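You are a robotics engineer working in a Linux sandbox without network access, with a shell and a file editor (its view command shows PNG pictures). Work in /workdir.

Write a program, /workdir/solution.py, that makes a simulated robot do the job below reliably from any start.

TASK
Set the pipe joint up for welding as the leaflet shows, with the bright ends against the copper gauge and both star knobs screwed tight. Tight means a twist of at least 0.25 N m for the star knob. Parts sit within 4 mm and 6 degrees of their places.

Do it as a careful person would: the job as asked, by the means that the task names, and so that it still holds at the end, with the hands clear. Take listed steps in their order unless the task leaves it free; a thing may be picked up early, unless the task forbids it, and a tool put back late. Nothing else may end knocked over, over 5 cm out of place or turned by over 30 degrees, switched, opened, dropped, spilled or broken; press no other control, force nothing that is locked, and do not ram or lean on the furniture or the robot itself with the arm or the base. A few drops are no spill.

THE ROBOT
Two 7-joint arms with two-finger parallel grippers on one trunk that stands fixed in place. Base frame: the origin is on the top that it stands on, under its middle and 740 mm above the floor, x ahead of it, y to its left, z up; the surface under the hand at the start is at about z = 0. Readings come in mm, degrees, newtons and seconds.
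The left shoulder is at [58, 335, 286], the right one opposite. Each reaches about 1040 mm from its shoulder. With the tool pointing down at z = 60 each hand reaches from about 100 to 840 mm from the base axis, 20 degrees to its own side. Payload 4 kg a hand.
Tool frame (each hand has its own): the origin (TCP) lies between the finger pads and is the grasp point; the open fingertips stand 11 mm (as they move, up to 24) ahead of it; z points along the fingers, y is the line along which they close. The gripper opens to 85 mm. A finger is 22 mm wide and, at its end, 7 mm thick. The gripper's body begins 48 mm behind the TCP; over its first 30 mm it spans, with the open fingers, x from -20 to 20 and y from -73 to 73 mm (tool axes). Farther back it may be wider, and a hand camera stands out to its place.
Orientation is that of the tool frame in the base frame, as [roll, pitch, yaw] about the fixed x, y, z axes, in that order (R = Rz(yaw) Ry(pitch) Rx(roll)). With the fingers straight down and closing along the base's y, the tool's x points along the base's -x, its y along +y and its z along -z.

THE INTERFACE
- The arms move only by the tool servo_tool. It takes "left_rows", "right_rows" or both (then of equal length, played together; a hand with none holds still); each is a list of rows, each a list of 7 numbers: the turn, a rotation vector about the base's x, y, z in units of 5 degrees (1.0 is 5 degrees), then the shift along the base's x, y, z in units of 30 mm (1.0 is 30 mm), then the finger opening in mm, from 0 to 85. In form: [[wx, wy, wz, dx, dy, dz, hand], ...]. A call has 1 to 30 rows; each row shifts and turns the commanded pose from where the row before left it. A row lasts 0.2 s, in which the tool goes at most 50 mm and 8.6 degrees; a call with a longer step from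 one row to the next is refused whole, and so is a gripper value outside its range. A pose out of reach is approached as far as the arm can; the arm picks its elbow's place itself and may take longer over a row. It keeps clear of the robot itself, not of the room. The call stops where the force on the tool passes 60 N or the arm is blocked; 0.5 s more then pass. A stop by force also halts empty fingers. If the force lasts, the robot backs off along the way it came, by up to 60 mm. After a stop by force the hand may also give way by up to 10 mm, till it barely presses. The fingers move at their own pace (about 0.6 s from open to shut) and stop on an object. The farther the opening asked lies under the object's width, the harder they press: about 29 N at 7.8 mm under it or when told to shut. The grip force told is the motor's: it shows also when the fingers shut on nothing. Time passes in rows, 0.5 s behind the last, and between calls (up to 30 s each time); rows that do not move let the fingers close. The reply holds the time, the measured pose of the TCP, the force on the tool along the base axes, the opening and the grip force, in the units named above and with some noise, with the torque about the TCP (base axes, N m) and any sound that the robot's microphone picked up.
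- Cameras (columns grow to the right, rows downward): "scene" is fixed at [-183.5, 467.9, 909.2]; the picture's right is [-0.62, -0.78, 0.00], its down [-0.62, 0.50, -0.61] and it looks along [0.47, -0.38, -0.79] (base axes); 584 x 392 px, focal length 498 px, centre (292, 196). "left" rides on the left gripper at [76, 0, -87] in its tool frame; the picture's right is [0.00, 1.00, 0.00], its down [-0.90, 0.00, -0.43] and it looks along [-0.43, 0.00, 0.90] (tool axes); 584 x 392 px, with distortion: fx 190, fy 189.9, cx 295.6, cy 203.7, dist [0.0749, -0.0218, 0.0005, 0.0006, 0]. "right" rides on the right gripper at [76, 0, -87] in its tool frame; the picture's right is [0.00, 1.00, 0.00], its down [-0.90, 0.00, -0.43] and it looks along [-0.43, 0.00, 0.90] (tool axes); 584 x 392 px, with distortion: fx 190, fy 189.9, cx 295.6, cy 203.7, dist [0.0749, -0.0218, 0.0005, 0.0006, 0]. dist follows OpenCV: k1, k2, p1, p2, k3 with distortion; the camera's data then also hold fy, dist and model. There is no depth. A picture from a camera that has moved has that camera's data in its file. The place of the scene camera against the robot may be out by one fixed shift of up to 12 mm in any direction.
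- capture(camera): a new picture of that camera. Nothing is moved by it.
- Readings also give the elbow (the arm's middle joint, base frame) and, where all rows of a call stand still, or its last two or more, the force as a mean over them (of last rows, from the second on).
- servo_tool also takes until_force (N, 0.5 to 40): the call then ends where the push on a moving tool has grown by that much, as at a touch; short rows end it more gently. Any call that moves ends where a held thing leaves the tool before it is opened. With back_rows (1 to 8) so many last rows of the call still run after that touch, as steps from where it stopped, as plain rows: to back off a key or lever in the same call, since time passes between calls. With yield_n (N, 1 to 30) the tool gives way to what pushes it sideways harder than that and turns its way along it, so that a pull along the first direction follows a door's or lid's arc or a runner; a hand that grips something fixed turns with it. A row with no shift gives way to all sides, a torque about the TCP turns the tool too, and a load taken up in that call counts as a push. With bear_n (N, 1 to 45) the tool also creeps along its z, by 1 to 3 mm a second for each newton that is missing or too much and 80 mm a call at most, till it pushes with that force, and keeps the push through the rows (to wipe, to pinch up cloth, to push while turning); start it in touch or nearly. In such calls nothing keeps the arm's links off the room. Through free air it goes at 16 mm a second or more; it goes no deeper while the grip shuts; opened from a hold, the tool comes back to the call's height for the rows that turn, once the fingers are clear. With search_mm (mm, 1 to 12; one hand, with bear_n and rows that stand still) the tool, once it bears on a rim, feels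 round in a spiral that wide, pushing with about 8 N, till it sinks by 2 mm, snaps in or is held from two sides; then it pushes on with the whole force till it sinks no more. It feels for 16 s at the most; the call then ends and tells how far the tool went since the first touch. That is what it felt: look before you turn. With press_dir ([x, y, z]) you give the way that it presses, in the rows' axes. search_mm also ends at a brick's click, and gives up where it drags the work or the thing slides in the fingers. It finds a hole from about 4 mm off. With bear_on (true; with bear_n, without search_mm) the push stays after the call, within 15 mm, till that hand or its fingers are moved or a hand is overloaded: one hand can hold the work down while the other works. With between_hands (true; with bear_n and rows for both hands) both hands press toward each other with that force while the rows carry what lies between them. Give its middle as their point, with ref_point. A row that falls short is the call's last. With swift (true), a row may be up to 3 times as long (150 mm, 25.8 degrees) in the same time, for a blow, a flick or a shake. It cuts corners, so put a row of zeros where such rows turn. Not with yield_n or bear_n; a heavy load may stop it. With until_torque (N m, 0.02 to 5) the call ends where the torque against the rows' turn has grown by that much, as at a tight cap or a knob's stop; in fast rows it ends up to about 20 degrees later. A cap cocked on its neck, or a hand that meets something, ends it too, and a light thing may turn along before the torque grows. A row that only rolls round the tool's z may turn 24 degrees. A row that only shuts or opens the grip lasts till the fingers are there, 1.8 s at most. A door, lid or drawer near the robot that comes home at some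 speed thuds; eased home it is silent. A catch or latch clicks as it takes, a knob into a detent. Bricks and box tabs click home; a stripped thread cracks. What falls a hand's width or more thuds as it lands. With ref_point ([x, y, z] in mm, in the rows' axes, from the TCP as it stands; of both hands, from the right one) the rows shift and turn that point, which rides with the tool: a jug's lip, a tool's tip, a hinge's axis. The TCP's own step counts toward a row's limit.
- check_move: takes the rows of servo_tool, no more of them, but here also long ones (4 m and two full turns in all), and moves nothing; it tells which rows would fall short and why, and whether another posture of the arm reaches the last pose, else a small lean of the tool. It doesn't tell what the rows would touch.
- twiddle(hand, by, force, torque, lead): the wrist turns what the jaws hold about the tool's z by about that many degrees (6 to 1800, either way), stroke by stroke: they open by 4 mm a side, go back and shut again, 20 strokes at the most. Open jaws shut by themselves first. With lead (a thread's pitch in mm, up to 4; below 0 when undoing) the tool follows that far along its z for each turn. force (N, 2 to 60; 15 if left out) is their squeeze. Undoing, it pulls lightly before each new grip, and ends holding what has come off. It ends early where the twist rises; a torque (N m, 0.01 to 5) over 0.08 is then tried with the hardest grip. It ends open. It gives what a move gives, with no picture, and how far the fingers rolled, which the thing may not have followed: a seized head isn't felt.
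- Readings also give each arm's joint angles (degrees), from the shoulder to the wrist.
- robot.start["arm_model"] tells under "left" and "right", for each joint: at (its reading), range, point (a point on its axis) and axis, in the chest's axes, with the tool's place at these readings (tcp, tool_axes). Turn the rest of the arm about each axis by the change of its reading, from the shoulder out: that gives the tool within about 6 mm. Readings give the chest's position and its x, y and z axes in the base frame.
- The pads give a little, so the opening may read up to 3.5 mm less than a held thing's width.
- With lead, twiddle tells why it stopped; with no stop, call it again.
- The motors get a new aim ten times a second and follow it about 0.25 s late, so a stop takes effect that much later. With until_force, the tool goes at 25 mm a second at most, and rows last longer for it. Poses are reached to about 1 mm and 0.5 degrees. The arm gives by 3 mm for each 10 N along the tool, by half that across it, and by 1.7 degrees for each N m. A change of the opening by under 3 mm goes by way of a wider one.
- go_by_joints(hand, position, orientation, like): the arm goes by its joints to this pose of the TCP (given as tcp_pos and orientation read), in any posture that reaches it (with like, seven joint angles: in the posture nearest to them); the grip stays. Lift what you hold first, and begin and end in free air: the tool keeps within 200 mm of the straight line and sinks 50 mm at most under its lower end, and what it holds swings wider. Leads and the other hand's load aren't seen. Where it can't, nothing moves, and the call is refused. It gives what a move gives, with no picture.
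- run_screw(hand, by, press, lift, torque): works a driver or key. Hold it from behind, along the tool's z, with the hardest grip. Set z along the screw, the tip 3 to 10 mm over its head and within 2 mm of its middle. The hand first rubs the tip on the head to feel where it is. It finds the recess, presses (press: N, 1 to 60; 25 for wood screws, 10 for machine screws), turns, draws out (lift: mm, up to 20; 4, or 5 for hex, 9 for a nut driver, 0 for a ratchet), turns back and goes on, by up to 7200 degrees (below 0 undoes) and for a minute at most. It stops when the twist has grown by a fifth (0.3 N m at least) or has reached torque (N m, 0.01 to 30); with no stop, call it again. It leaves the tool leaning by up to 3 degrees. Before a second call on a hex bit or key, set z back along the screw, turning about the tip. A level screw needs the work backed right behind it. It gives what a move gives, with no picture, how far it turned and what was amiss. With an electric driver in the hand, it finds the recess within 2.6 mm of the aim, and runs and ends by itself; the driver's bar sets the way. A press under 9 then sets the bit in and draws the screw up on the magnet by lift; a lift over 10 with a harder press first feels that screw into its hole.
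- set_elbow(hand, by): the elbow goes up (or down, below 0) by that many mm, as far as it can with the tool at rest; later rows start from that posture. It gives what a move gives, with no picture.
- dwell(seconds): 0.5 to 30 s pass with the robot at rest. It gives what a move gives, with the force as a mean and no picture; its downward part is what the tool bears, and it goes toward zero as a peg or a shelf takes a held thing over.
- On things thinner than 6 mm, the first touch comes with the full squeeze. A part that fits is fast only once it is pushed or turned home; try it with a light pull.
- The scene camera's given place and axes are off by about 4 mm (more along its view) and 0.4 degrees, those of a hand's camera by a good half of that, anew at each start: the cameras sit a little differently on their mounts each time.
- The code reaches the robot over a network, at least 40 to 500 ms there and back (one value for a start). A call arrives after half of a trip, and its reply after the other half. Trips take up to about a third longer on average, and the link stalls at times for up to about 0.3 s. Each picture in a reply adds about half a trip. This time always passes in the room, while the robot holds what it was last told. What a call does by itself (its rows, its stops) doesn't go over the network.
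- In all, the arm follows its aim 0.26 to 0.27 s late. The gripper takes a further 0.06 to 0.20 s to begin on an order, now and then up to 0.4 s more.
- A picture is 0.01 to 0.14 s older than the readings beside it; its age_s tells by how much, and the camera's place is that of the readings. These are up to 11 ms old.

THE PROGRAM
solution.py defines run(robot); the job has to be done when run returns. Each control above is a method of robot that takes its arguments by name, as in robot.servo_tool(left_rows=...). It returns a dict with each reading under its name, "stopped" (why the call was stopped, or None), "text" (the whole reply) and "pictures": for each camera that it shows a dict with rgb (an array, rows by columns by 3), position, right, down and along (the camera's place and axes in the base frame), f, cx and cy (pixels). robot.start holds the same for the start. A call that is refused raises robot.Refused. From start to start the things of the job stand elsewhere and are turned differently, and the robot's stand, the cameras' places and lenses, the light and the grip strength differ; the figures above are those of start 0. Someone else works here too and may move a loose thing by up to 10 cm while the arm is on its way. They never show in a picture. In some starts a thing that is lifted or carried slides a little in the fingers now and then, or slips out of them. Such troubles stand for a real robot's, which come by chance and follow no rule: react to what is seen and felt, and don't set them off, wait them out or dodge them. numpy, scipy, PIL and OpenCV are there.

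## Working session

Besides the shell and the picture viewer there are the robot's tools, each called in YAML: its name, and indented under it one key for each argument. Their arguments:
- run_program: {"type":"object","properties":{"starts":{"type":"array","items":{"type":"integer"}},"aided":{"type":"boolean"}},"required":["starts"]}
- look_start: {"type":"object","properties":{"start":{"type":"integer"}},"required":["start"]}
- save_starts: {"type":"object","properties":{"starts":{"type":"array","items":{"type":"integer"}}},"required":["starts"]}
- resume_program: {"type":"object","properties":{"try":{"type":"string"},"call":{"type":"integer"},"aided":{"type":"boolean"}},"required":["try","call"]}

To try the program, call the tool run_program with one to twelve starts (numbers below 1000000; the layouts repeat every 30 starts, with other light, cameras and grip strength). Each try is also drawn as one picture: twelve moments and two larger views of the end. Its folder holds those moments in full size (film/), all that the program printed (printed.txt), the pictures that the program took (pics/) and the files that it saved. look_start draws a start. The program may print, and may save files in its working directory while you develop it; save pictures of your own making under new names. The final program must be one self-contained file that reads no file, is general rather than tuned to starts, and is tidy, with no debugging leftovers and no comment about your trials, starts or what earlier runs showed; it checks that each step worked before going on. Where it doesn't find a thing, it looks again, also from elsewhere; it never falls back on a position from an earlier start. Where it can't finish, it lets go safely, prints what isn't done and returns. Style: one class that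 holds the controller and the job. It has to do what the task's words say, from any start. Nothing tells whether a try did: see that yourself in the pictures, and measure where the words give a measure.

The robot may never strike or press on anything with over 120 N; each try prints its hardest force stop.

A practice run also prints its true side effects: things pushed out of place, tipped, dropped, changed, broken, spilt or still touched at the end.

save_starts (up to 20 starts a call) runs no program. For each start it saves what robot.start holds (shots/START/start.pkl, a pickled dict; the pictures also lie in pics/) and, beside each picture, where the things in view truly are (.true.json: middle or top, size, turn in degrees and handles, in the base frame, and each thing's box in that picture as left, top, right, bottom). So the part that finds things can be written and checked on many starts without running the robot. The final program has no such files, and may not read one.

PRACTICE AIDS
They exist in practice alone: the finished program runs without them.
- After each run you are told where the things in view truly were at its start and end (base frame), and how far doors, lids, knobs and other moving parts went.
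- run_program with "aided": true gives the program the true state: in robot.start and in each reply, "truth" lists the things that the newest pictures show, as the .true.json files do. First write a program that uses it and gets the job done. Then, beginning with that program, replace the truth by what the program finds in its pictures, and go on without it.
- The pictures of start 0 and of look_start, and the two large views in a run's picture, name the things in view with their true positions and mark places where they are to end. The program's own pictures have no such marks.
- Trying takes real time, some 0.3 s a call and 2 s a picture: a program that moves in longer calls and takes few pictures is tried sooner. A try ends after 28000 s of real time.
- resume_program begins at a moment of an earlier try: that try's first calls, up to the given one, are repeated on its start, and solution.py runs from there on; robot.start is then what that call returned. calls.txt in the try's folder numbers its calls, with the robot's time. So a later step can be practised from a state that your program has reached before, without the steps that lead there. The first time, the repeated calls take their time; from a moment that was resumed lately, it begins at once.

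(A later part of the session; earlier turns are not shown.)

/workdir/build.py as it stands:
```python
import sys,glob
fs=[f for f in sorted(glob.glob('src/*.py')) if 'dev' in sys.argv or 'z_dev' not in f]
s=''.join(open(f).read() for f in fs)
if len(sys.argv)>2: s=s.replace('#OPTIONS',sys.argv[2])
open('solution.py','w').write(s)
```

```bash
cd /workdir && cat src/a_geom.py src/b_models.py
```

```text
"""Sets a pipe joint up for welding on a fixture plate, in the order of the leaflet.

Lengths are in mm, angles in degrees, poses are 4 x 4 matrices. The plate's frame has its origin
on the plate's top under the gauge slot, x toward the clamp posts and y along the pipes.
"""
import functools
import itertools
import operator
from types import SimpleNamespace

import cv2
import numpy as np
from numpy.linalg import inv, norm
from scipy import ndimage
from scipy.optimize import least_squares
from scipy.sparse.csgraph import dijkstra
from scipy.spatial import ConvexHull
from scipy.spatial.distance import cdist
from scipy.spatial.transform import Rotation

HANDS = ("left", "right")
SIDE = {"left": 1, "right": -1}
FIRST = operator.itemgetter(0)
DOWN = np.array([0.0, 0.0, -1.0])


# ---------------------------------------------------------------- poses

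def shift(x=0.0, y=0.0, z=0.0):
    pose = np.eye(4)
    pose[:3, 3] = x, y, z
    return pose


def turn(x=0.0, y=0.0, z=0.0):
    """The pose that turns by the rotation vector (x, y, z)."""
    pose = np.eye(4)
    pose[:3, :3] = cv2.Rodrigues(np.radians(np.array([x, y, z], float)))[0]
    return pose


def nudge(six):
    return shift(*six[:3]) @ turn(*six[3:])


def about(axis, angles):
    """Poses that turn about the x, y or z axis (0, 1 or 2) by these angles."""
    angles, a, b = np.radians(angles), (axis + 1) % 3, (axis + 2) % 3
    poses = np.zeros(np.shape(angles) + (4, 4)) + np.eye(4)
    poses[..., a, a] = poses[..., b, b] = np.cos(angles)
    poses[..., b, a], poses[..., a, b] = np.sin(angles), -np.sin(angles)
    return poses


def apply(pose, points):
    """Points moved by a pose; many poses give as many sets of points."""
    offset = pose[:3, 3] if pose.ndim == 2 else pose[..., None, :3, 3]
    return np.asarray(points, float) @ pose[..., :3, :3].swapaxes(-1, -2) + offset


def rotvec(pose):
    return Rotation.from_matrix(pose[:3, :3]).as_rotvec(degrees=True)


def apart(a, b):
    """Distance and angle between two poses."""
    return norm(a[:3, 3] - b[:3, 3]), norm(rotvec(inv(a) @ b))


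def heading(vector):
    return np.degrees(np.arctan2(vector[..., 1], vector[..., 0]))


def angle_of(cosine):
    return np.degrees(np.arccos(np.clip(cosine, -1, 1)))


def pointing_down(yaw, lean=0.0):
    """A tool with its camera toward yaw; with lean above 0 the wrist leans to the camera's side."""
    return about(2, yaw) @ about(1, lean) @ turn(x=180)


def box(xs, ys, zs):
    return np.array(list(itertools.product(xs, ys, zs)), float)


def circle(radius, z, x=0.0, y=0.0, count=32):
    angle = np.arange(count) * 2 * np.pi / count
    return np.c_[x + radius * np.cos(angle), y + radius * np.sin(angle), np.full(count, float(z))]


def lathe(profile, x=0.0, y=0.0, count=32):
    """The corners of a round solid, given by (radius, z) pairs."""
    return np.vstack([circle(radius, z, x, y, count) for radius, z in profile])


def prism(half_length, section):
    """The corners of a solid that runs along x and has this (y, z) section."""
    return np.array([(x, y, z) for x in (-half_length, half_length) for y, z in section], float)


def fill(corners, spacing):
    """Points on all lines between a solid's corners, about that far apart."""
    lines = [np.linspace(a, b, int(norm(a - b) / spacing) + 2)
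             for a, b in itertools.combinations(corners, 2)]
    points = np.vstack([corners] + lines)
    return points[np.unique(np.round(points / spacing), axis=0, return_index=True)[1]]


def centre(points):
    return (points.min(0) + points.max(0)) / 2


def unit(vectors):
    return vectors / np.maximum(norm(vectors, axis=-1, keepdims=True), 1e-9)


def raising(up):
    """The shortest turn that makes this direction point up."""
    axis = np.cross(up, (0, 0, 1))
    angle = np.degrees(np.arctan2(norm(axis), up[2]))
    return turn(*(angle * unit(axis))) if axis.any() else turn(x=angle)


# ---------------------------------------------------------------- cameras

def project(view, points):
    """Pixels of points of the base frame."""
    local = (np.asarray(points, float) - view.pose[:3, 3]) @ view.pose[:3, :3]
    depth = np.maximum(local[..., 2], 1.0)
    x, y = local[..., 0] / depth, local[..., 1] / depth
    square = np.minimum(x * x + y * y, 4.0)
    k1, k2, p1, p2, k3 = view.dist
    gain = 1 + square * (k1 + square * (k2 + square * k3))
    u = x * gain + 2 * p1 * x * y + p2 * (square + 2 * x * x)
    v = y * gain + 2 * p2 * x * y + p1 * (square + 2 * y * y)
    pixels = np.stack([view.lens[0, 0] * u + view.lens[0, 2], view.lens[1, 1] * v + view.lens[1, 2]], -1)
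    return np.clip(pixels, -5000, 5000)


def on_level(view, pixels, z):
    """Where the rays of these pixels meet the height z."""
    pixels = np.asarray(pixels, float).reshape(-1, 1, 2)
    flat = cv2.undistortPointsIter(pixels, view.lens, view.dist, None, None, (3, 20, 1e-5)).reshape(-1, 2)
    rays = np.c_[flat, np.ones(len(flat))] @ view.pose[:3, :3].T
    return view.pose[:3, 3] + rays * ((z - view.pose[2, 3]) / np.minimum(rays[:, 2], -1e-3))[:, None]


def sample(image, pixels):
    """An image's values at these pixels, zero outside the picture; a map of bytes gives shares from 0 to 1."""
    shape = pixels.shape[:-1]
    flat = pixels.reshape(-1, 2).astype(np.float32)
    count = len(flat)
    grid = np.pad(flat, ((0, 256 - count % 256), (0, 0))).reshape(-1, 256, 2)
    values = cv2.remap(image, grid, None, cv2.INTER_LINEAR) / np.float32(255 if image.dtype == np.uint8 else 1)
    return values.reshape(-1, *image.shape[2:])[:count].reshape(*shape, *image.shape[2:])


def tool_pose(reply, hand):
    pose = shift(*reply[hand + "_tcp_pos"])
    pose[:3, :3] = Rotation.from_euler("xyz", reply[hand + "_orientation"], degrees=True).as_matrix()
    return pose


def camera_pose(picture):
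    pose = shift(*picture["position"])
    axes = np.array([picture["right"], picture["down"], picture["along"]], float).T
    pose[:3, :3] = Rotation.from_matrix(axes).as_matrix()
    return pose


# ---------------------------------------------------------------- the robot

UPPER_ARM, FOREARM, WRIST_TO_TCP = 420.8, 314.4, 309.4
SHOULDER = {hand: np.array([60.0, 330.0 * SIDE[hand], 286.0]) for hand in HANDS}
JOINT_LIMITS = np.array([165, 115, 175, 142, 160, 113, 155])
FOLDED = np.array([0, -8, 0, 58, 0, 112, 0.0])
STANDS = [lathe([(48, 0), (48, 330)], *SHOULDER[hand][:2], count=16) for hand in HANDS] + [
    lathe([(35, 0), (35, 1000)], count=16), lathe([(52, 0), (52, 105)], count=16), box((-90, 78), (-30, 30), (95, 130))]
CAMERA_IN_TOOL = shift(76, 0, -87) @ turn(y=-25.5) @ turn(z=90)


def fingertip(opening):
    """How far the fingertips stand ahead of the TCP; they swing forward as they close."""
    return np.sqrt(57.15 ** 2 - (opening / 2 - 4.9) ** 2) - 32.4


def hand_solids(opening):
    """The hand as convex solids in the tool frame: five to a finger, two of its body, its camera and the wrist."""
    y, z = opening / 2, fingertip(opening)
    finger = [prism(11, [(y, z), (y + 7, z), (y + 7, z - 40), (y, z - 40)]),
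              prism(10.5, [(y + 7, z - 7), (y + 13, z - 10), (y + 14, z - 40), (y + 7, z - 40)]),
              prism(14, [(y, z - 38), (y + 14, z - 35), (y + 31, z - 47), (y + 31, z - 58), (y, z - 52)]),
              prism(14, [(y + 31, z - 50), (y + 15, z - 55), (45, -100), (72, -95)]),
              prism(20, [(y, z - 42), (y + 15, z - 42), (24, -85), (4, -85)])]
    return finger + [solid * (1, -1, 1) for solid in finger] + [
        lathe([(28, -66), (44, -80), (46, -200)], count=8), box((-20, 20), (-32, 32), (-50, -80)),
        box((30, 95), (-18, 18), (-72, -125)), box((0, 80), (-48, 48), (-140, -180))]


@functools.lru_cache(maxsize=None)
def hand_points(width, opening):
    """Points all over the hand as it closes from an opening to a width."""
    wide, narrow = hand_solids(opening), hand_solids(width)
    return np.vstack([fill(solid, 6) for solid in wide[:10] + narrow[:1] + narrow[5:6]]
                     + [fill(solid, 16) for solid in wide[10:]])


def arm_frames(hand, joints):
    """The poses of elbow, wrist and tool for one or many sets of joint angles."""
    angles, spin = np.moveaxis(joints, -1, 0), SIDE[hand]
    frames = [shift(*SHOULDER[hand]) @ about(2, -spin * angles[0])]
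    for bend, twist, length in zip(angles[1::2], angles[2::2], (UPPER_ARM, FOREARM, WRIST_TO_TCP)):
        frames.append(frames[-1] @ about(1, bend) @ about(2, spin * twist) @ shift(z=length))
    return frames[1], frames[2], frames[3] @ turn(z=180)


def posture(hand, tools):
    """The joint angles that reach one or many tool poses with the elbow straight up; NaN where none do."""
    reach, spin = tools[..., :3, 3] - WRIST_TO_TCP * tools[..., :3, 2] - SHOULDER[hand], SIDE[hand]
    length, azimuth = norm(reach, axis=-1), heading(reach)
    elbow = angle_of((length ** 2 - UPPER_ARM ** 2 - FOREARM ** 2) / (2 * UPPER_ARM * FOREARM))
    shoulder = angle_of(reach[..., 2] / length) - angle_of(
        (length ** 2 + UPPER_ARM ** 2 - FOREARM ** 2) / (2 * length * UPPER_ARM))
    wrist = about(1, -shoulder - elbow) @ about(2, -azimuth) @ tools @ turn(z=180)
    bend = angle_of(wrist[..., 2, 2])
    joints = np.stack([-spin * azimuth, shoulder, 0 * bend, elbow, spin * heading(wrist[..., :2, 2]),
                       bend, spin * heading(wrist[..., 2, :2] * (-1, 1))], -1)
    valid = (elbow > 20) & (bend > 12) & (norm(reach[..., :2], axis=-1) > 120) & (np.abs(joints) < JOINT_LIMITS).all(-1)
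    return np.where(valid[..., None], joints, np.nan)


def strain(joints):
    """A cost that grows as a posture nears the ends of the joints or a stretched elbow or wrist."""
    base, _, _, elbow, roll, bend, spin = np.abs(np.moveaxis(joints, -1, 0))
    over = np.array([spin - 100, roll - 80, 3 * (elbow - 132), 1.5 * (45 - elbow), 2 * (25 - bend), base - 90])
    return np.where(np.isnan(base), np.inf, ((over.clip(0) / 30) ** 2).sum(0))


def awkwardness(hand, tools):
    """A cost of tool poses that grows as they lean and as they strain the arm; endless out of reach."""
    lean, roll = angle_of(-tools[..., 2, 2]), 90 - angle_of(tools[..., 2, 1])
    cost = (lean / 35) ** 2 + (roll / 20) ** 2 + ((lean - 65).clip(0) / 10) ** 2
    return np.where(lean < 93, cost + strain(posture(hand, tools)), np.inf)


def arm_balls(hand, joints):
    """The arm as balls, for one or many postures: their centres and radii. The last six make up the hand."""
    elbow, wrist, tool = arm_frames(hand, joints)
    centres = [apply(elbow, np.linspace((0, 0, -UPPER_ARM), (0, 0, 0), 8)),
               apply(wrist, np.linspace((0, 0, -FOREARM), (0, 0, 0), 7)[1:]),
               apply(tool, [(0, 0, -266), (0, 0, -223), (0, 0, -180), (0, 0, -5), (0, 38, -65), (0, -38, -65),
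                            (0, 0, -125), (70, 0, -95), (35, 0, -160)])]
    return np.concatenate(centres, -2), np.r_[np.full(17, 55.0), 45, 40, 40, 48, 32, 55]


def gap_between(first, second):
    """The least gap between one or many sets of balls and another set."""
    distance = norm(first[0][..., None, :] - second[0], axis=-1)
    return (distance - first[1][:, None] - second[1]).min((-1, -2))


def waypoints(hand, start, goal):
    """Postures by which an arm may travel: its start, its goal, both lifted, and others high over the bench."""
    ends = np.array([start, goal])
    lifted = [posture(hand, shift(z=height) @ arm_frames(hand, ends)[2]) for height in (70, 150)]
    shapes = [FOLDED] + [posture(hand, shift(*SHOULDER[hand][:2]) @ shift(out, 0, height) @ pointing_down(90))
                         for out, height in ((280, 450), (340, 360), (460, 280), (460, 420), (600, 260))]
    others = [np.r_[base, shape[1:6], spin]
              for base, shape, spin in itertools.product([*ends[:, 0], *range(-90, 121, 30)], shapes, ends[:, 6])]
    postures = np.vstack([ends, *lifted, others])
    return postures[np.isfinite(postures[:, 1])]


# ---------------------------------------------------------------- the fixture and its parts

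PLATE_TOP = 30.0
BOARD_TOP = 9.0
HOLDER_TOP = 23.0
PLATE = box((-75, 105), (-150, 150), (-PLATE_TOP, 0))
HOLES = box((-50, 0, 50), range(-125, 126, 50), (0,))
HOLE_RADIUS = 8.0
FITTINGS = [box((-20, 20), (-6, 6), (0, 14))] + [
    lathe([(radius, 0), (radius, top)], x, y)
    for y in (-50, 50) for radius, x, top in ((4, 45, 90), (11, 85, 60), (4, 85, 75))]
THREAD_PITCH = 1.25
THREAD_TRAVEL = 7.8
KNOB_TORQUE = 0.4


def ring_mark(bright, dark, facing):
    """A round edge on a part's surface: a circle on its bright side, one on its dark side."""
    return SimpleNamespace(points=(bright + dark) / 2, inward=bright - dark,
                           facing=np.broadcast_to(np.array(facing, float), bright.shape))


def peg(x=0.0):
    return lathe([(6, -16), (7.5, -14.5), (7.5, 0)], x)


def holds_of(grips, points):
    """The ways to hold a part made of these points: costs, widths, the tool in its frame, the corners of the hand."""
    options = []
    for frame, width, depth, cost in grips:
        solids = hand_solids(width + 8)
        palm = [ConvexHull(solid).equations for solid in solids[2:5] + solids[7:]]
        for lean, flip, less in itertools.product(range(-180, 180, 15), (0, 180), (0, 4, 8)):
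            tool = frame @ turn(y=lean) @ pointing_down(flip) @ shift(z=depth - less - fingertip(width))
            local = apply(inv(tool), points)
            if all((local @ planes[:, :3].T + planes[:, 3]).max(1).min() > 2 for planes in palm):
                options.append((cost + (less / 4) ** 2, width, depth - less, tool, np.vstack(hand_solids(width))))
    return SimpleNamespace(**dict(zip(("costs", "widths", "depths", "tools", "corners"), map(np.array, zip(*options)))))


def leans_of(ups, twins):
    """Directions of a part's frame, spread evenly and unlike these, that may point up when it leans on something."""
    chosen = list(ups)
    for up in unit(box(*[(0, -1, 1, -2.5, 2.5)] * 3)[1:]):
        if (twins[:, :3, :3] @ up @ np.transpose(chosen)).max() < 0.96:
            chosen.append(up)
    return chosen[len(ups):]


def make_kind(name, solids, grips, rests, falls, twins, places, entry, marks=(), tells=(), is_round=False):
    """One kind of part.

    solids: (convex solid, colour) pairs. grips: (frame whose y axis joins the pads, width, depth of the
    fingertips, cost). rests: the directions of its own frame that may point up when it is put down; falls: those
    that can do so besides. twins: the turns that leave it alike. places: where it belongs on the plate. entry: how
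    far it sinks into its place. tells: (points, colour) of patches, besides its body, by which it can be spotted.
    """
    colour, twins, ups = solids[0][1], np.array(twins), unit(np.array(rests + falls, float))
    filling = np.vstack([fill(solid[::1 + 3 * is_round], 9) for solid, each in solids if each == colour])
    corners = np.vstack([solid for solid, _ in solids])
    return SimpleNamespace(
        name=name, solids=solids, colour=colour, marks=marks, tells=[(filling, colour.replace("grey", "iron")), *tells],
        corners=corners, bounds=box(*zip(corners.min(0), corners.max(0))), filling=filling, middle=centre(filling),
        is_round=is_round, twins=twins, holds=holds_of(grips, np.vstack([filling, corners])),
        rests=np.array(rests, float), ups=ups, leans=leans_of(ups, twins), places=places, entry=entry)


ALL_ROUND = about(2, np.arange(0, 360, 15))
END_FOR_END = [np.eye(4), turn(z=180)]

VEE = make_kind(
    "vee block",
    [(prism(35, [(0, 0), (25 * s, 0), (25 * s, 30), (21 * s, 30), (0, 9)]), "gold") for s in (1, -1)]
    + [(peg(x), "grey") for x in (-25, 25)],
    grips=[(shift(x, 0, 17), 50, 10, (x / 18) ** 2) for x in (0, 9, 17, 23)]
    + [(shift(0, 14, 14) @ turn(z=90), 70, 9, 1.6)],
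    rests=[(0, 0, 1), (0, 1, 0), (1, 0, 0)], falls=[(0, 0.64, 0.77), (0, 0, -1)], twins=END_FOR_END,
    places=[shift(y=y) @ turn(z=90) for y in (50, -50)], entry=16)
PIN = make_kind(
    "stop pin", [(lathe([(12, 0), (12, 39), (8.3, 46)]), "red"), (peg(), "grey")],
    grips=[(shift(z=26), 24, 8, 0), (shift(z=33), 24, 7, 1.5), (shift(z=12), 24, 7, 1.5),
           (shift(z=15) @ turn(x=90), 62, 8, 3), (shift(x=6, z=15) @ turn(x=90), 62, 8, 6)],
    rests=[(1, 0, 0)], falls=[(0, 0, 1), (0, 0, -1)], twins=ALL_ROUND,
    places=[shift(y=y) for y in (125, -125)], entry=16, is_round=True)
GAUGE = make_kind(
    "gauge", [(box((-15, 15), (-1.5, 1.5), (0, 95)), "copper")],
    grips=[(shift(z=82), 3, 11, 0), (shift(z=82) @ turn(z=90), 30, 11, 1)]
    + [(shift(z=z) @ turn(z=90), 30, -3.5, cost) for z, cost in ((74, 5), (86, 8), (55, 8))],
    rests=[(0, 1, 0)], falls=[(0, 0, 1)], twins=END_FOR_END + [shift(z=95) @ turn(x=180), shift(z=95) @ turn(y=180)],
    places=[np.eye(4)], entry=14)
PIPE = make_kind(
    "pipe", [(lathe([(21, -55), (21, 53), (18.5, 55)]), "grey")],
    marks=[ring_mark(circle(21, 37.5), circle(21, 36.5), circle(1, 0))],
    tells=[(lathe([(21, 37), (10, 46), (21, 55)], count=16), "silver")],
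    grips=[(shift(z=z), 42, 7, (z / 18) ** 2) for z in (0, -8, -15, -22, -40, 22, 40)],
    rests=[(1, 0, 0)], falls=[(0, 0, 1), (0, 0, -1)], twins=ALL_ROUND,
    places=[shift(0, 56.5 * s, 39.2) @ turn(x=90 * s) for s in (1, -1)], entry=31, is_round=True)
STRAP = make_kind(
    "clamp strap", [(box((-56, 56), (-12, 12), (0, 12)), "blue")],
    marks=[ring_mark(circle(5.3, z, x), circle(4.3, z, x), (0, 0, z - 6)) for x in (4, 44) for z in (0, 12)],
    grips=[(shift(x, 0, 6), 24, 8, (x / 18) ** 2) for x in (-4, -30, 24)] + [(shift(-4, 0, 6) @ turn(x=90), 12, 8, 1)],
    rests=[(0, 0, 1)], falls=[(0, 1, 0)], twins=[np.eye(4), shift(z=12) @ turn(x=180)],
    places=[shift(41, y, 61) for y in (50, -50)], entry=30)
KNOB = make_kind(
    "star knob", [(lathe([(17.5, 6), (18.7, 8), (18.7, 20), (17.5, 22)]), "grey"), (lathe([(9, 0), (9, 6)]), "grey")],
    marks=[ring_mark(circle(a, z), circle(b, z), (0, 0, z - 11)) for a, b in ((4.4, 3.4), (5.4, 6.4)) for z in (0, 22)],
    tells=[(circle(5.8, z), "gold") for z in (0, 22)],
    grips=[(shift(z=14), 38, 8, 0), (shift(z=9), 38, 8, 3)],
    rests=[(0, 0, 1), (1, 0, 0)], falls=[(0.57, 0, 0.82), (0, 0, -1)], twins=ALL_ROUND,
    places=[shift(45, y, 80.5) for y in (50, -50)], entry=9, is_round=True)
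LEAFLET_ORDER = (VEE, PIN, GAUGE, PIPE, STRAP, KNOB)


def part_at(kind, pose, score=0.0):
    return SimpleNamespace(kind=kind, pose=pose, score=score, views=[], doubts=0, turned=0, tight=False)


def middle_of(kind, pose):
    return apply(pose, kind.middle)


def lying(kind, up):
    """A part's pose with this direction of its frame up, on the ground and with its middle over the origin."""
    pose = raising(up) @ shift(*-kind.middle)
    return shift(z=-apply(pose, kind.corners)[:, 2].min()) @ pose


def levelled(kind, pose):
    """The pose with the roll that pictures do not show taken out: that of a round part, or of a gauge lying flat."""
    if kind is GAUGE and abs(pose[2, 0]) < 0.22 * abs(pose[2, 1]) > 0.2:
        return pose @ turn(z=-np.degrees(np.arctan(pose[2, 0] / pose[2, 1])))
    return pose @ turn(z=heading(pose[2, :2])) if kind.is_round else pose


def misplaced(kind, pose, goal):
    """How far, in mm and degrees, a part is from a goal, allowing for its symmetry."""
    distance = norm(middle_of(kind, pose) - middle_of(kind, goal))
    if kind.is_round:
        return distance, angle_of(pose[:3, 2] @ goal[:3, 2])
    return distance, min(apart(pose @ twin, goal)[1] for twin in kind.twins)


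def overlap(first, second):
    """Whether two parts of one colour would fill the same space."""
    close = cdist(*(apply(part.pose, part.kind.filling) for part in (first, second))) < 6
    between = middle_of(first.kind, first.pose) - middle_of(second.kind, second.pose)
    return first.kind.colour == second.kind.colour and (
        max(close.any(0).mean(), close.any(1).mean()) > 0.25 or norm(between) < 18)


def cheapest_chain(costs, fees, ends):
    """The cheapest way to take a part from pose 0 to one of the ends, by one grasp or by several in turn.

    costs[pose, grasp] is what a grasp costs at a pose, fees[grasp] what it costs in itself. Returns the sum
    and the (pose, grasp) pairs of picking up and putting down.
    """
    value = np.where(ends, 0, np.inf)
    for _ in range(4):
        value = np.minimum(value, (costs + fees + (costs + value[:, None]).min(0)).min(1))
    onward, chain, pose = costs + value[:, None], [], 0
    while 0 < value[pose] < np.inf:
        grasp = (costs[pose] + fees + onward.min(0)).argmin()
        chain += [(pose, grasp), (onward[:, grasp].argmin(), grasp)]
        pose = chain[-1][0]
    return value[0], chain
```

```bash
cd /workdir && cat src/c_vision.py src/d_world.py; cat lg
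```

```text
# ---------------------------------------------------------------- colours and masks

TABLE_TINT = np.array([0.825, 1.0, 0.875])


def table_pixels(rgb):
    colours = rgb.reshape(-1, 3).astype(float) + 4
    green = np.log(colours[:, 1] / np.sqrt(colours[:, 0] * colours[:, 2]))
    return colours[(green > 0.1) & (green < 0.25) & (colours[:, 1] > np.maximum(colours[:, 0] * 1.08, 60))]


def colour_maps(rgb, gains):
    """For each colour, how much every pixel is of it (0 to 255); "bright" is a log brightness."""
    def above(value, limit, width):
        return np.clip(0.5 + (value - limit) / (2 * width), 0, 1)

    smooth = cv2.GaussianBlur(rgb, (0, 0), 0.7)
    burnt = above(smooth.min(2), 225, 20)[..., None]
    logs = np.log(smooth * (gains + (1 - gains) * burnt) + 5).astype(np.float32)
    warm, yellow = logs[..., 0] - logs[..., 1], logs[..., 1] - logs[..., 2]
    gold, red, green = yellow - 1.3 * np.abs(warm), warm - 1.2 * yellow, 0.8 * warm - 0.6 * yellow
    shares = {
        "gold": above(gold, 0.4, 0.12),
        "red": above(red, 0.25, 0.15) * above(warm, 0.3, 0.1),
        "copper": above(warm, 0.37, 0.08) * above(-red, -0.18, 0.1) * above(-gold, -0.25, 0.1),
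        "blue": above(-yellow - 0.5 * warm, 0.25, 0.1) * above(-yellow, 0.08, 0.08),
        "grey": above(green, -0.11, 0.04) * above(-np.hypot(warm, yellow), -0.21, 0.07),
        "table": above(-np.hypot(warm + 0.17, yellow - 0.12), -0.1, 0.02),
        "wood": above(-np.hypot(1.4 * (warm - 0.18), yellow - 0.36), -0.18, 0.02)}
    shares["silver"] = shares["grey"] * above(logs[..., 1] - np.median(logs[..., 1]), 0.3, 0.15)
    maps = {colour: np.round(255 * share).astype(np.uint8) for colour, share in shares.items()}
    return {**maps, "bright": 1.5 * np.log(rgb.mean(2) + 10).astype(np.float32)}


def silhouette(view, solids, grow=0):
    """A mask of convex solids of the base frame."""
    mask = np.zeros(view.rgb.shape[:2], np.uint8)
    for solid in solids:
        ahead = solid[(solid - view.pose[:3, 3]) @ view.pose[:3, 2] > 12]
        if len(ahead) > 2:
            cv2.fillConvexPoly(mask, cv2.convexHull(np.round(project(view, ahead) * 8).astype(np.int32)), 1, shift=3)
    return cv2.dilate(mask, disc(grow)) > 0


def disc(radius):
    return cv2.getStructuringElement(cv2.MORPH_ELLIPSE, (2 * radius + 1, 2 * radius + 1))


def robot_solids(readings, camera):
    """What of the robot can stand in a camera's view."""
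    ball = lathe([(0.5, -0.9), (1, -0.3), (1, 0.3), (0.5, 0.9)], count=8)
    solids = []
    for hand in HANDS:
        own = hand == camera
        shapes = hand_solids(readings[hand + "_opening"])
        solids += [apply(tool_pose(readings, hand), solid) for solid in (shapes[:-2] if own else shapes)]
        centres = arm_balls(hand, readings[hand + "_joint angles"])[0][:10 if own else 17]
        solids += [np.vstack([a + 55 * ball, b + 55 * ball]) for a, b in zip(centres, centres[1:])]
    return solids + STANDS


def screened(views, solids):
    """The views, with these convex solids known to hide what lies behind them."""
    screens = [ConvexHull(solid).equations for solid in solids]
    return [SimpleNamespace(**{**vars(view), "screens": screens}) for view in views]


def visible(view, points):
    clear = sample(view.free, project(view, points)) > 0.99
    for planes in view.screens:
        start, end = (ends @ planes[:, :3].T + planes[:, 3] + 0.3 for ends in (points, view.pose[:3, 3]))
        crossing = start / np.where(start == end, 1e-9, start - end)
        clear &= np.where(start >= end, crossing, 0).max(1).clip(0) >= np.where(start < end, crossing, 1).min(1)
    return clear


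def patches(mask, least):
    """The mask without its patches of fewer pixels than that."""
    _, labels, stats, _ = cv2.connectedComponentsWithStats(mask.astype(np.uint8), connectivity=4)
    return (stats[:, cv2.CC_STAT_AREA] >= least)[labels] & mask


# ---------------------------------------------------------------- finding the plate

def dark_spots(view):
    """The places at the plate's height where a view shows a dark spot of a hole's size."""
    grid = np.stack(np.meshgrid(np.arange(0, 950, 2.0), np.arange(-900, 800, 2.0), PLATE_TOP, indexing="ij"), -1)[:, :, 0]
    pixels = project(view, grid)
    bright = cv2.GaussianBlur(sample(view.colours["bright"], pixels), (0, 0), 1.0)
    rim = disc(7) - np.pad(disc(6), 1)
    contrast = cv2.erode(bright, rim) - cv2.dilate(bright, disc(1))
    on_grey = cv2.filter2D(sample(view.colours["grey"] & view.free, pixels), -1, rim / rim.sum()) > 0.6
    return grid[(contrast > 0.35) & (contrast == cv2.dilate(contrast, disc(8))) & on_grey]


def guess_plate(views):
    """The plate's pose from the grid of its holes, or None."""
    face = box(np.linspace(-68, 98, 9), np.linspace(-143, 143, 13), (0,))
    best, best_score = None, 12
    for view in views:
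        spots = dark_spots(view)
        for a, b in itertools.permutations(spots, 2):
            if abs(norm(b - a) - 50) > 3:
                continue
            frame = shift(*a) @ turn(z=heading(b - a) - 90)
            local = apply(inv(frame), spots)
            for hole in HOLES:
                distance = norm((local + hole)[:, None] - HOLES[None], axis=2)
                matched = (distance.min(0) < 5).sum()
                if matched < 8 or matched + 10 <= best_score:
                    continue
                pose = frame @ shift(*-hole)
                points = apply(pose, face)
                grey = (2 * sample(view.colours["grey"], project(view, points)) - 1) * visible(view, points)
                score = matched + 10 * grey.mean() - 0.1 * np.minimum(distance.min(0), 5).mean()
                if score > best_score:
                    best, best_score = pose, score
    return best


def measure_holes(view, plate):
    """The holes that a view shows whole, and the pixels of their middles."""
    patch = np.stack(np.meshgrid(np.arange(-20, 20.1, 0.5), np.arange(-20, 20.1, 0.5), 0, indexing="ij"), -1)[:, :, 0]
    grey = view.rgb.mean(2, dtype=np.float32)
    holes, pixels = [], []
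    for hole in HOLES:
        where = project(view, apply(plate, hole + patch))
        shade = sample(grey, where)
        labels = ndimage.label(shade < (np.median(shade) + np.percentile(shade, 5)) / 2)[0]
        near = labels[28:53, 28:53]
        if not near.any():
            continue
        spot = labels == np.bincount(near[near > 0]).argmax()
        middle = patch[spot].mean(0)
        distance = norm(patch - middle, axis=2)
        whole = sample(view.free, where)[distance < HOLE_RADIUS + 2].min() > 0.99
        if whole and distance[spot].max() < HOLE_RADIUS + 1 and distance[~spot].min() > HOLE_RADIUS - 1.5:
            holes.append(hole)
            pixels.append(project(view, apply(plate, hole + middle)))
    return np.reshape(holes, (-1, 3)), np.reshape(pixels, (-1, 2))


# ---------------------------------------------------------------- finding the parts

def outline(kind, pose, view):
    """The edges that a part should show: (colour, points of the part, outward normals in the picture)."""
    def seen(points):
        return project(view, apply(pose, points))

    def normals_of(points, tangents, inward):
        along = unit(seen(points + 0.05 * unit(tangents)) - seen(points))
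        normals = np.c_[along[:, 1], -along[:, 0]]
        return normals * np.where((normals * inward).sum(1) > 0, -1, 1)[:, None]

    rims = [solid[cv2.convexHull(seen(solid).astype(np.float32), returnPoints=False).ravel()]
            for solid, _ in kind.solids]
    rims = [np.vstack([rim, rim[:1]]) for rim in rims]
    polygons = [seen(rim) for rim in rims]
    edges = []
    for index, (rim, polygon) in enumerate(zip(rims, polygons)):
        length = np.r_[0, np.cumsum(norm(np.diff(polygon, axis=0), axis=1) + 1e-6)]
        count = int(np.clip(length[-1] / 2.5, 16, 110))
        stations = (np.arange(count) + 0.5) * length[-1] / count
        side = np.searchsorted(length, stations) - 1
        tangents = rim[side + 1] - rim[side]
        points = rim[side] + tangents * ((stations - length[side]) / np.diff(length)[side])[:, None]
        normals = normals_of(points, tangents, polygon[:-1].mean(0) - seen(points))
        beyond = seen(points) + 1.5 * normals
        bare = np.ones(count, bool)
        for other in polygons[:index] + polygons[index + 1:]:
            sides, offsets = np.diff(other, axis=0), beyond[:, None] - other[:-1]
            cross = sides[:, 0] * offsets[..., 1] - sides[:, 1] * offsets[..., 0]
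            bare &= (cross.min(1) < 0) & (cross.max(1) > 0)
        edges.append((kind.solids[index][1], points[bare], normals[bare]))
    eye = apply(inv(pose), view.pose[:3, 3])
    for mark in kind.marks:
        shown = (unit(eye - mark.points) * unit(mark.facing)).sum(1) > 0.3
        tangents = np.roll(mark.points, 1, 0) - np.roll(mark.points, -1, 0)
        normals = normals_of(mark.points, tangents, seen(mark.points + mark.inward) - seen(mark.points))
        edges.append(("bright", mark.points[shown], normals[shown]))
    hidden_below = HOLDER_TOP + 9 if kind is GAUGE and abs(pose[2, 2]) > 0.9 else -np.inf
    clear = [visible(view, apply(pose, points)) & (apply(pose, points)[:, 2] > hidden_below) for _, points, _ in edges]
    return [(colour, points[keep], normals[keep]) for (colour, points, normals), keep in zip(edges, clear) if keep.any()]


def probe_edges(view, colour, pixels, normals, reach):
    """Along each normal, where the colour ends: the offset, how sure that is, and the colour's step there."""
    offsets = np.arange(-2 * reach - 5, 2 * reach + 6) / 2
    where = pixels[:, None] + offsets[None, :, None] * normals[:, None]
    shade, rgb = sample(view.colours[colour], where), 255 * sample(view.rgb, where)
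    step = np.clip(ndimage.correlate1d(shade, np.array([1, 1, 1, 0, 0, 0, -1, -1, -1]) / 3, axis=1), 0, 1)
    slope = norm(np.roll(rgb, 1, 1) - np.roll(rgb, -1, 1), axis=2)
    strength = (step + 0.12 * (colour != "bright")) * (np.minimum(slope, 25) + 5 if reach > 3 else slope)
    strength *= (sample(view.free, where) > 0.99) * np.exp(-0.5 * (offsets / reach) ** 2) * (np.abs(offsets) <= reach)
    rows, peak = np.arange(len(pixels)), np.clip(strength.argmax(1), 2, len(offsets) - 3)
    sure = np.minimum(strength[rows, peak] / 12, 1)
    peak += np.stack([slope[rows, peak + k] for k in (-1, 0, 1)]).argmax(0) - 1
    before, at, after = (slope[rows, peak + k] for k in (-1, 0, 1))
    fraction = np.clip(0.5 * (after - before) / np.maximum(2 * at - before - after, 1e-3), -0.5, 0.5)
    return offsets[peak] + fraction / 2, sure, step[rows, peak]


def fit(kind, pose, views, spread, axes=None, reaches=(10, 10, 6, 4, 2, 2, 2)):
    """Moves a part until its edges lie on those of the pictures.

    spread: how far it may shift along and turn about the three axes (those of the base, if none are given).
    """
    pivot = shift(*middle_of(kind, pose))
    if axes is not None:
        pivot[:3, :3] = axes[:3, :3]
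    local, spread, six = inv(pivot) @ pose, np.array(spread, float), np.zeros(6)
    for reach in reaches:
        now = pivot @ nudge(six) @ local
        varied = [pivot @ nudge(six + 0.05 * step) @ local for step in np.eye(6)]
        slopes, gaps, weights = [np.zeros((0, 6))], [np.zeros(0)], [np.zeros(0)]
        for view in views:
            for colour, points, normals in outline(kind, now, view):
                pixels = project(view, np.stack([apply(each, points) for each in [now] + varied]))
                offset, sure, _ = probe_edges(view, colour, pixels[0], normals, reach)
                slopes.append(((pixels[1:] - pixels[0]) * normals).sum(2).T / 0.05)
                gaps.append(offset)
                weights.append(sure * (1.0 if colour in (kind.colour, "bright") else 0.3))
        slopes, gaps, weights = np.vstack(slopes), np.concatenate(gaps), np.concatenate(weights)
        change = np.zeros(6)
        for scale in (0.6 * reach, 0.3 * reach, 0.2 * reach):
            trust = weights / (1 + ((gaps - slopes @ change) / scale) ** 2)
            change = np.linalg.solve(slopes.T * trust @ slopes + np.diag(spread ** -2),
                                     slopes.T @ (trust * gaps) - six / spread ** 2)
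        six += change
    return pivot @ nudge(six) @ local


def agreement(kind, pose, views):
    """How well (0 to 1) the pictures bear a pose out; views that hardly show the part do not count."""
    body = [apply(pose, solid) for solid, colour in kind.solids if colour == kind.colour]
    pegs = [apply(pose, solid[:32].mean(0)) for solid, colour in kind.solids if colour != kind.colour]
    scores = []
    for view, past_body in zip(views, screened(views, body)):
        edges, marks = [], []
        for colour, points, normals in outline(kind, pose, view):
            offset, sure, step = probe_edges(view, colour, project(view, apply(pose, points)), normals, 2)
            hit = np.minimum(step / 0.4 + 0.5 * sure * (colour != "bright"), 1) * np.exp(-0.5 * (offset / 1.1) ** 4)
            (marks if colour == "bright" else edges).extend(hit)
        if len(edges) < 10:
            continue
        score = np.mean(edges)
        if kind.marks:
            score = 0.75 * score + 0.25 * (np.mean(marks) if len(marks) >= 5 else 0.5)
        if pegs:
            absent = sample(view.colours[kind.colour], project(view, pegs)) * visible(past_body, np.array(pegs))
            score -= 0.25 * absent.mean()
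        scores.append(score)
    return float(np.mean((sorted(scores, reverse=True) + [0.3, 0.3])[:max(2, len(scores) - 1)]))


def fit_in_fingers(kind, guesses, pads, views):
    """The likeliest pose of a held part, with its score: near one of the guesses, or slid down and swung in the pads."""
    slid = [shift(z=-sink) @ pads @ turn(y=swing) @ inv(pads) @ guesses[-1]
            for sink, swing in itertools.product((0, 8, 16, 24), (0, -13, 13, -28, 28, -45, 45))]
    best = -np.inf, 0, None
    for start in guesses[:-1] + slid:
        pose = fit(kind, start, views, (3, 0.4, 4, 0.5, 5, 0.5), pads)
        score = agreement(kind, pose, views * (2 if len(views) == 1 else 1))
        best = max(best, (score - 0.002 * sum(misplaced(kind, pose, guesses[-1])), score, pose), key=FIRST)
        if best[0] > 0.7:
            break
    return best[1:]


def blobs(view, points, colour):
    """The middle pixels of patches that have a colour and about the size of a thing made of these points."""
    mask = ((view.colours[colour] & view.free) > 127).astype(np.uint8)
    if colour in ("iron", "silver"):
        mask = cv2.morphologyEx(mask, cv2.MORPH_OPEN, disc(2))
    _, _, stats, middles = cv2.connectedComponentsWithStats(cv2.morphologyEx(mask, cv2.MORPH_CLOSE, disc(1)))
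    face = np.sort(np.ptp(points, axis=0))[1:].prod()
    for area, pixel in zip(stats[1:, cv2.CC_STAT_AREA], middles[1:]):
        if area >= 25:
            ball = on_level(view, pixel, 30) + 10 * np.vstack([np.eye(3), -np.eye(3), circle(1, 0, count=8)])
            size = area * 260 / max(cv2.contourArea(cv2.convexHull(project(view, ball).astype(np.float32))), 1e-3)
            if 0.2 * face < size < 4 * face:
                yield pixel


def rest_poses(kind, ups, views, pixel, points, colour):
    """The ways to lie behind a pixel of the first view in which these points of a part cover most of their colour."""
    middle, best = centre(points), []
    inner = 0.85 * points[::len(points) // 70 + 1] + 0.15 * middle
    for up in ups:
        laid = about(2, np.arange(0, 360, 12)) @ raising(up) @ shift(*-middle)
        drop = apply(laid[0], kind.corners)[:, 2].min()
        poses = np.vstack([shift(*on_level(views[0], pixel, floor - drop)[0]) @ laid for floor in range(0, 91, 10)])
        clouds = [project(view, apply(poses, inner)) for view in views]
        shares = np.array([((sample(view.colours[colour], cloud) - 0.5) * sample(view.free, cloud)).mean(1)
                           for view, cloud in zip(views, clouds)])
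        shares = shares.clip(-0.1) * np.r_[2, np.ones(len(views) - 1)][:, None]
        index = shares.sum(0).argmax()
        sizes = [cv2.contourArea(cv2.convexHull(cloud[index].astype(np.float32))) ** 0.5 for cloud in clouds]
        if shares[:, index].sum() > 0.3:
            best.append((shares[:, index] @ sizes, poses[index]))
    for match, pose in sorted(best, key=FIRST)[-4:]:
        if match > 0.5 * max(map(FIRST, best)):
            yield pose
            turned = shift(*apply(pose, middle)) @ turn(z=180) @ shift(*-apply(pose, middle)) @ pose
            if misplaced(kind, turned, pose)[1] > 20:
                yield turned


def pipe_likeness(view, grey, middles, axes, gap):
    """How well the sides, the bright band and the even surface of many pipes match a picture, to within a gap."""
    side = unit(np.cross(axes, view.pose[:3, 3] - middles))
    frames = np.stack([side, np.cross(side, axes), axes], 1)

    def at(image, points):
        return sample(image, project(view, middles[:, None] + points @ frames))

    inner, outer = (box((-radius, radius), (0,), range(-48, 49, 16)) for radius in (21 - gap, 21 + gap))
    sides = np.minimum(12 * norm(at(view.rgb, inner) - at(view.rgb, outer), axis=2), 1) * at(grey, inner)
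    dull, bright = (at(view.colours["bright"], circle(21, z, count=12)[2:5]) for z in (36 - gap, 38 + gap))
    rough = np.abs(np.diff(at(view.rgb, box((0,), (21,), range(-48, 33, 10))), axis=1)).sum(2)
    return sides.mean(1) + np.clip(bright - dull, 0, 0.5).mean(1) - np.minimum(4 * rough, 1).mean(1)


def pipes_over(plate, views, known):
    """Likely poses of a pipe on the fixture, where its colour does not set it off; known solids are left out."""
    greys = [np.where(silhouette(view, known), 0, view.colours["grey"] & view.free) for view in views]
    random = np.random.default_rng(0)
    tries = random.uniform((-100, -170, 15, 0, 50), (130, 170, 80, 360, 130), (80000, 5))
    for gap, keep in (6, 600), (4, 200), (3, 100), (2, 8):
        middles, axes = apply(plate, tries[:, :3]), (about(2, tries[:, 3]) @ about(1, tries[:, 4]))[:, :3, 2]
        best = np.argsort(-sum(pipe_likeness(*each, middles, axes, gap) for each in zip(views, greys)))[:keep]
        tries = random.normal(tries[best].repeat(12000 // keep, 0), gap)
    return [shift(*middles[index]) @ inv(raising(axes[index])) for index in best]


def nearest_views(views, point, count=4):
    shown = [view for view in views if visible(view, point + box((-8, 8), (-8, 8), (0,))).any()]
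    return sorted(shown, key=lambda view: norm(view.pose[:3, 3] - point))[:count]


def search(kind, views, newest, wanted, thorough, hints=()):
    """The parts of a kind that so many newest views show at spots for which wanted(spot) holds, the surest first.

    A thorough search also finds parts that lean on something, and grey ones on the grey plate. hints: likely poses.
    """
    def best_of(poses):
        parts = [part_at(kind, levelled(kind, pose), agreement(kind, pose, nearest_views(views, middle_of(kind, pose))))
                 for pose in poses if -8 < apply(pose, kind.corners)[:, 2].min() < 115]
        return sorted(parts, key=lambda part: -part.score)[:1]

    found = best_of(fit(kind, pose, views, (8, 8, 8, 4, 4, 4)) for pose in hints)
    for tell, view in itertools.product(kind.tells[:None if thorough else 1], views[-newest:]):
        for pixel in blobs(view, *tell):
            spot = on_level(view, pixel, 30)[0]
            if not wanted(spot) or sum(part.score > 0.7 and norm(
                    project(view, apply(part.pose, centre(tell[0]))) - pixel) < 12 for part in found) > 1:
                continue
            others = [view] + [other for other in nearest_views(views, spot) if other is not view][:3]
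            found += best_of(fit(kind, pose, others, (15, 15, 15, tilt, tilt, 15))
                             for ups, tilt in [(kind.ups, 4)] + [(kind.leans, 12)] * thorough
                             for pose in rest_poses(kind, ups, others, pixel, *tell))
    found.sort(key=lambda part: -part.score)
    return [part for rank, part in enumerate(found) if not any(overlap(part, better) for better in found[:rank])]


# ---------------------------------------------------------------- the bench as a map of heights

MAP_CORNER = np.array([-320.0, -1024.0])
CELL, VOXEL = 4, 16
CELLS = MAP_CORNER + CELL * (np.moveaxis(np.indices((320, 500)), 0, -1) + 0.5)
LEVELS = (0, 9, 18, 30, 45, 60, 80, 105, 135, 170, 210)
UNSEEN, WALL = 280, 1000


def solids_of(parts):
    return [apply(part.pose, solid) for part in parts for solid, _ in part.kind.solids]


def floor_seen(view, plate, parts):
    """For each pixel, the height of the table, board or plate that it shows, or would but for the parts."""
    wood, table = (view.colours[colour] > 127 for colour in ("wood", "table"))
    ground = patches(cv2.dilate((wood | table).astype(np.uint8), disc(1)) > 0, 2500)
    floor = np.select([patches(table, 60) & ground, patches(wood, 150) & ground], [0, BOARD_TOP], WALL)
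    fixture = [apply(plate, solid) for solid in [PLATE] + FITTINGS if plate is not None]
    covered = silhouette(view, solids_of(parts) + fixture, 2)
    foreign = cv2.morphologyEx(((floor == WALL) & ~covered).astype(np.uint8), cv2.MORPH_OPEN, disc(2)) > 0
    unknown = ((floor == WALL) & ~foreign) | covered | (view.free == 0)
    floor = floor[tuple(ndimage.distance_transform_edt(unknown, return_distances=False, return_indices=True))]
    return np.select([view.free == 0, silhouette(view, fixture[:1])], [WALL, PLATE_TOP], floor)


def carve(heights, view, plate=None, parts=()):
    """Lowers the map wherever the view sees past a height to the floor behind."""
    floor = np.pad(floor_seen(view, plate, parts), 1, constant_values=WALL)
    near = norm(CELLS - view.pose[:2, 3], axis=2) < 1.6 * view.pose[2, 3]
    for level in LEVELS:
        open_cells = np.nonzero(near & (heights > level))
        pixels = project(view, np.c_[CELLS[open_cells], np.full(len(open_cells[0]), level)])
        column, row = np.clip(np.round(pixels).astype(int) + 1, 0, np.array(floor.shape[::-1]) - 1).T
        heights[tuple(index[floor[row, column] <= level] for index in open_cells)] = level


def bench_of(heights):
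    """The cells over the table and round the robot; walls may stand anywhere else."""
    table = patches(cv2.morphologyEx((heights == 0).astype(np.uint8), cv2.MORPH_OPEN, disc(3)) > 0, 400)
    robot = np.vstack([circle(135, 0, *SHOULDER[hand][:2]) for hand in HANDS] + [circle(200, 0)])
    corners = np.vstack([np.argwhere(table), (robot[:, :2] - MAP_CORNER) / CELL]).astype(np.int32)
    return cv2.fillConvexPoly(np.zeros(heights.shape, np.uint8), cv2.convexHull(corners[:, ::-1].copy()), 1) > 0


def relief(heights, solids):
    """A map of heights by the millimetre, with the walls and these convex solids on it."""
    fine = np.where(bench_of(heights), heights, WALL).astype(np.float32).repeat(CELL, 0).repeat(CELL, 1)
    for solid in solids:
        low, high = (np.clip(corner[:2] - MAP_CORNER, 0, fine.shape).astype(int) for corner in (solid.min(0), solid.max(0) + 1))
        window = np.s_[low[0]:high[0], low[1]:high[1]]
        planes = ConvexHull(solid).equations
        rise = np.where(np.abs(planes[:, 2]) < 1e-4, 1e-4, planes[:, 2])
        z = -((np.moveaxis(np.mgrid[window], 0, -1) + MAP_CORNER + 0.5) @ planes[:, :2].T + planes[:, 3]) / rise
        top, bottom = z[..., rise > 0].min(-1), z[..., rise < 0].max(-1)
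        fine[window] = np.maximum(fine[window], np.where(top >= bottom, top, 0))
    return fine


def height_under(fine, points):
    cells = np.clip((points[..., :2] - MAP_CORNER).astype(int), 0, np.array(fine.shape) - 1)
    return fine[cells[..., 0], cells[..., 1]]


def over(fine, points):
    """Whether all the points of a set, or of each of many sets, are clear of the map."""
    return (points[..., 2] > height_under(fine, points) + 1.5).all(-1)


def distance_field(fine):
    """For each voxel over the bench, how far the nearest thing is."""
    coarse = fine.reshape(fine.shape[0] // VOXEL, VOXEL, -1, VOXEL).max((1, 3))
    return VOXEL * (ndimage.distance_transform_edt(coarse[..., None] < VOXEL * np.arange(60)) - 0.5)


def room_around(field, balls):
    """The least gap between one or many sets of balls and the things on the bench."""
    voxels = np.moveaxis((balls[0] - np.r_[MAP_CORNER, 0]) / VOXEL - 0.5, -1, 0)
    return (ndimage.map_coordinates(field, voxels, order=1, mode="nearest") - balls[1]).min(-1)
#!/bin/bash
# lg run start [pattern] [before] [after]
f=runs/$1_start$2/log.txt
if [ -n "$3" ]; then grep -B${4:-4} -A${5:-6} -E "$3" $f; else cat $f; fi | grep -v EXTRA | sed 's/; the commanded pose.*//; s/  */ /g; s/\[ /[/g' | cut -c1-${W:-190}
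```

```bash
cd /workdir && ./lg 018 27 "INJECT clamp" 2 22 | head -40; python3 build.py dev "RESUME, UNTIL = '018_start27', 1"; sed -n 400,412p runs/018_start27/calls.txt | cut -c1-140
```

```text
[732 v87 c400] last look [0.5 0.2] 1.0
[736 v87 c402] gripped 24.0 45.3 [-0.4 0.5 -0.3] [0.5, -0.8, 0.7]
[742 v87 c405] INJECT clamp strap [82.9 -212.5 180.7] [432.6 -312.5 210.7]
[744 v87 c407] TROUBLE injected drop
[754 v89 c413] locate clamp strap False [433.9 -309.4 15. ] [(([510.8, -320.9, 5.2]), 0.85), (([390.2, -152.8, 100.8]), 0.57), (([441.6, -310.2, 34.1]), 0.1)]
[758 v90 c415] locate clamp strap False [510.8 -320.9 5.2] [(([511.2, -321.2, 5.6]), 0.87)]
[758 v90 c415] push clamp strap right [531.7 -389.5 30.7] [-0. -0. -1.] [-8.6 28.7 0. ]
[764 v91 c419] last look [0.5 0.1] 0.8
[771 v91 c423] pushed [-8.6 34.6 0.1] [2.3, -2.8, -0.7] None
[787 v93 c432] locate clamp strap False [502.6 -292.4 5.6] [(([501.9, -317. , 5.5]), 0.86)]
[787 v93 c432] push clamp strap left [497.4 -245.8 28.6] [0.4 0. -0.9] [0. -30. 0.]
[808 v94 c441] last look [2.1 0.2] 0.66
[816 v94 c445] pushed [0.2 -39.1 -1.8] [-0.4, 0.5, 0.8] None
[842 v96 c458] locate clamp strap False [501.9 -347. 5.5] [(([504.3, -353.2, 5.9]), 0.98)]
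[842 v96 c458] push clamp strap right [522.7 -423.8 28.6] [-0.4 -0. -0.9] [-0.9 30. 0. ]
[853 v97 c463] last look [0.7 0.3] 0.96
[860 v97 c467] pushed [-1.4 37.9 -0.8] [0.3, -0.6, 0.5] None
[872 v97 c473] refused injected right [-17.2 14. 1.1 129.2 -56.8 26.7 -82.4] [-17.8 25.2 0. 133.9 -90.8 21.7 -45.5]
[890 v99 c484] locate clamp strap False [503.5 -323.2 5.9] [(([502.6, -318.6, 5.7]), 0.85)]
[890 v99 c484] push clamp strap right [529.8 -384.5 31.1] [-0. -0. -1.] [-11.5 27.7 0. ]
[902 v100 c491] last look [0.8 0.2] 0.74
[910 v100 c495] pushed [-12.9 32.4 -0.1] [2.8, -1.9, 0.3] None
[929 v102 c505] locate clamp strap False [491.1 -290.8 5.7] [(([494.6, -309.3, 4.8]), 0.83)]
[929 v102 c505] push clamp strap right [522.4 -375. 29.9] [-0. -0. -1.] [-11.7 27.6 0. ]
400 732.4 s capture
401 734.7 s servo_tool
402 735.9 s servo_tool
403 737.5 s servo_tool
404 739.9 s go_by_joints
405 741.7 s go_by_joints
406 743.1 s servo_tool
407 744.5 s servo_tool
408 745.5 s servo_tool
409 747.2 s go_by_joints
410 747.3 s capture
411 752.2 s go_by_joints
412 754.2 s go_by_joints
```

resume_program:
  try: "018_start27"
  call: 407

```text
start 27: the program ran to its end; ended at 854 s after 58 calls; force stops 0; side effects: none; picture: runs/023_start27/film.png
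truly, at the start (base frame, mm): gold vee block middle [202.0, -35.0, 23.0], turned 164.0 degrees; red stop pin middle [469.0, 351.0, 31.0], turned 37.0 degrees; steel pipe end middle [359.0, 160.0, 30.0], turned 0.0 degrees; blue clamp strap middle [440.0, 160.0, 25.0], turned 0.0 degrees; gold vee block middle [256.0, -347.0, 34.0], turned -91.0 degrees; red stop pin middle [248.0, -130.0, 31.0], turned 0.0 degrees; steel pipe end middle [340.0, -353.0, 30.0], turned 179.0 degrees; blue clamp strap middle [421.0, -355.0, 25.0], turned -1.0 degrees; copper gap gauge middle [440.0, 270.0, 57.0], turned -90.0 degrees; star knob middle [405.0, 362.0, 11.0], turned -159.0 degrees; star knob middle [372.0, -498.0, 20.0], turned 88.0 degrees; fixture parts board middle [350.0, -394.0, 14.0], turned -91.0 degrees; leaflet middle [625.0, -100.0, 133.0], turned -90.0 degrees; fixture plate middle [365.0, -100.0, 60.0], turned -90.0 degrees; red tape gun middle [509.0, -599.0, 29.0], turned 0.0 degrees; fixture parts board middle [370.0, 200.0, 14.0], turned -90.0 degrees
truly, at the end (base frame, mm): gold vee block middle [350.0, -50.0, 37.0], turned 91.0 degrees; red stop pin middle [350.0, 25.0, 45.0], turned 74.0 degrees; steel pipe end middle [350.0, -156.0, 69.0], turned -180.0 degrees; blue clamp strap middle [392.0, -149.0, 97.0], turned -90.0 degrees; gold vee block middle [350.0, -150.0, 37.0], turned 90.0 degrees; red stop pin middle [350.0, -225.0, 45.0], turned -43.0 degrees; steel pipe end middle [350.0, -42.0, 70.0], turned 1.0 degrees; blue clamp strap middle [391.0, -50.0, 97.0], turned -90.0 degrees; copper gap gauge middle [350.0, -99.0, 78.0], turned -90.0 degrees; star knob middle [405.0, 362.0, 11.0], turned -159.0 degrees; star knob middle [372.0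, -498.0, 20.0], turned 88.0 degrees
```

```bash
cd /workdir && ls runs | tail -3 && ./lg 023 27
```

```text
021_start23
022_start23
023_start27
[754 v2 c2] locate clamp strap False [433.9 -309.4 15. ] [(([510.7, -321.1, 5.9]), 0.86), (([390.2, -153.9, 100.8]), 0.59), (([441.6, -309.7, 32.7]), 0.1)]
[758 v3 c4] locate clamp strap False [510.7 -321.1 5.9] [(([511. , -321.3, 6.1]), 0.88)]
[758 v3 c4] plan clamp strap right 1 [11.7 0. 0.7] 24 42 [-0. -0. -1.] [-0. -0. -1.] 4
[758 v3 c4] push clamp strap right [519. -348.3 43.3] [-0. -0. -1.] [31.5 -105.4 0. ] 12
[767 v4 c10] last look [0.6 0.1] 0.66
[781 v4 c16] pushed [33.7 -101.6 -7.6] [-3.1, 3.4, 14.1] None
[794 v6 c22] locate clamp strap False [542.5 -426.7 6.1] [(([544.9, -422.7, 5.5]), 0.97)]
[794 v6 c22] plan clamp strap right 1 [14.7 0. 0.7] 24 42 [0. -0. -1.] [-0. -0. -1.] 6
[804 v7 c29] last look [0.1 0.2] 0.96
[810 v7 c32] gripped 24.0 45.1 [0.9 0.6 -4.1] [-0.4, -0.7, 2.7]
[829 v9 c40] in hand 2 0.9 [-0.4 0.3 -1.2] [0.1 -0.2 -0.3]
[838 v9 c45] touch 4.0 [0.8, 0.1, -2.8]
[839 v9 c46] pressed {} [-0. -0.1 0.6] [-1.7, -1.1, 6.1]
[844 v11 c51] verify clamp strap [85. 80. 41.] [-0. -0. 1.3] 0.7
[854 v11 c55] end; cpu 5
```

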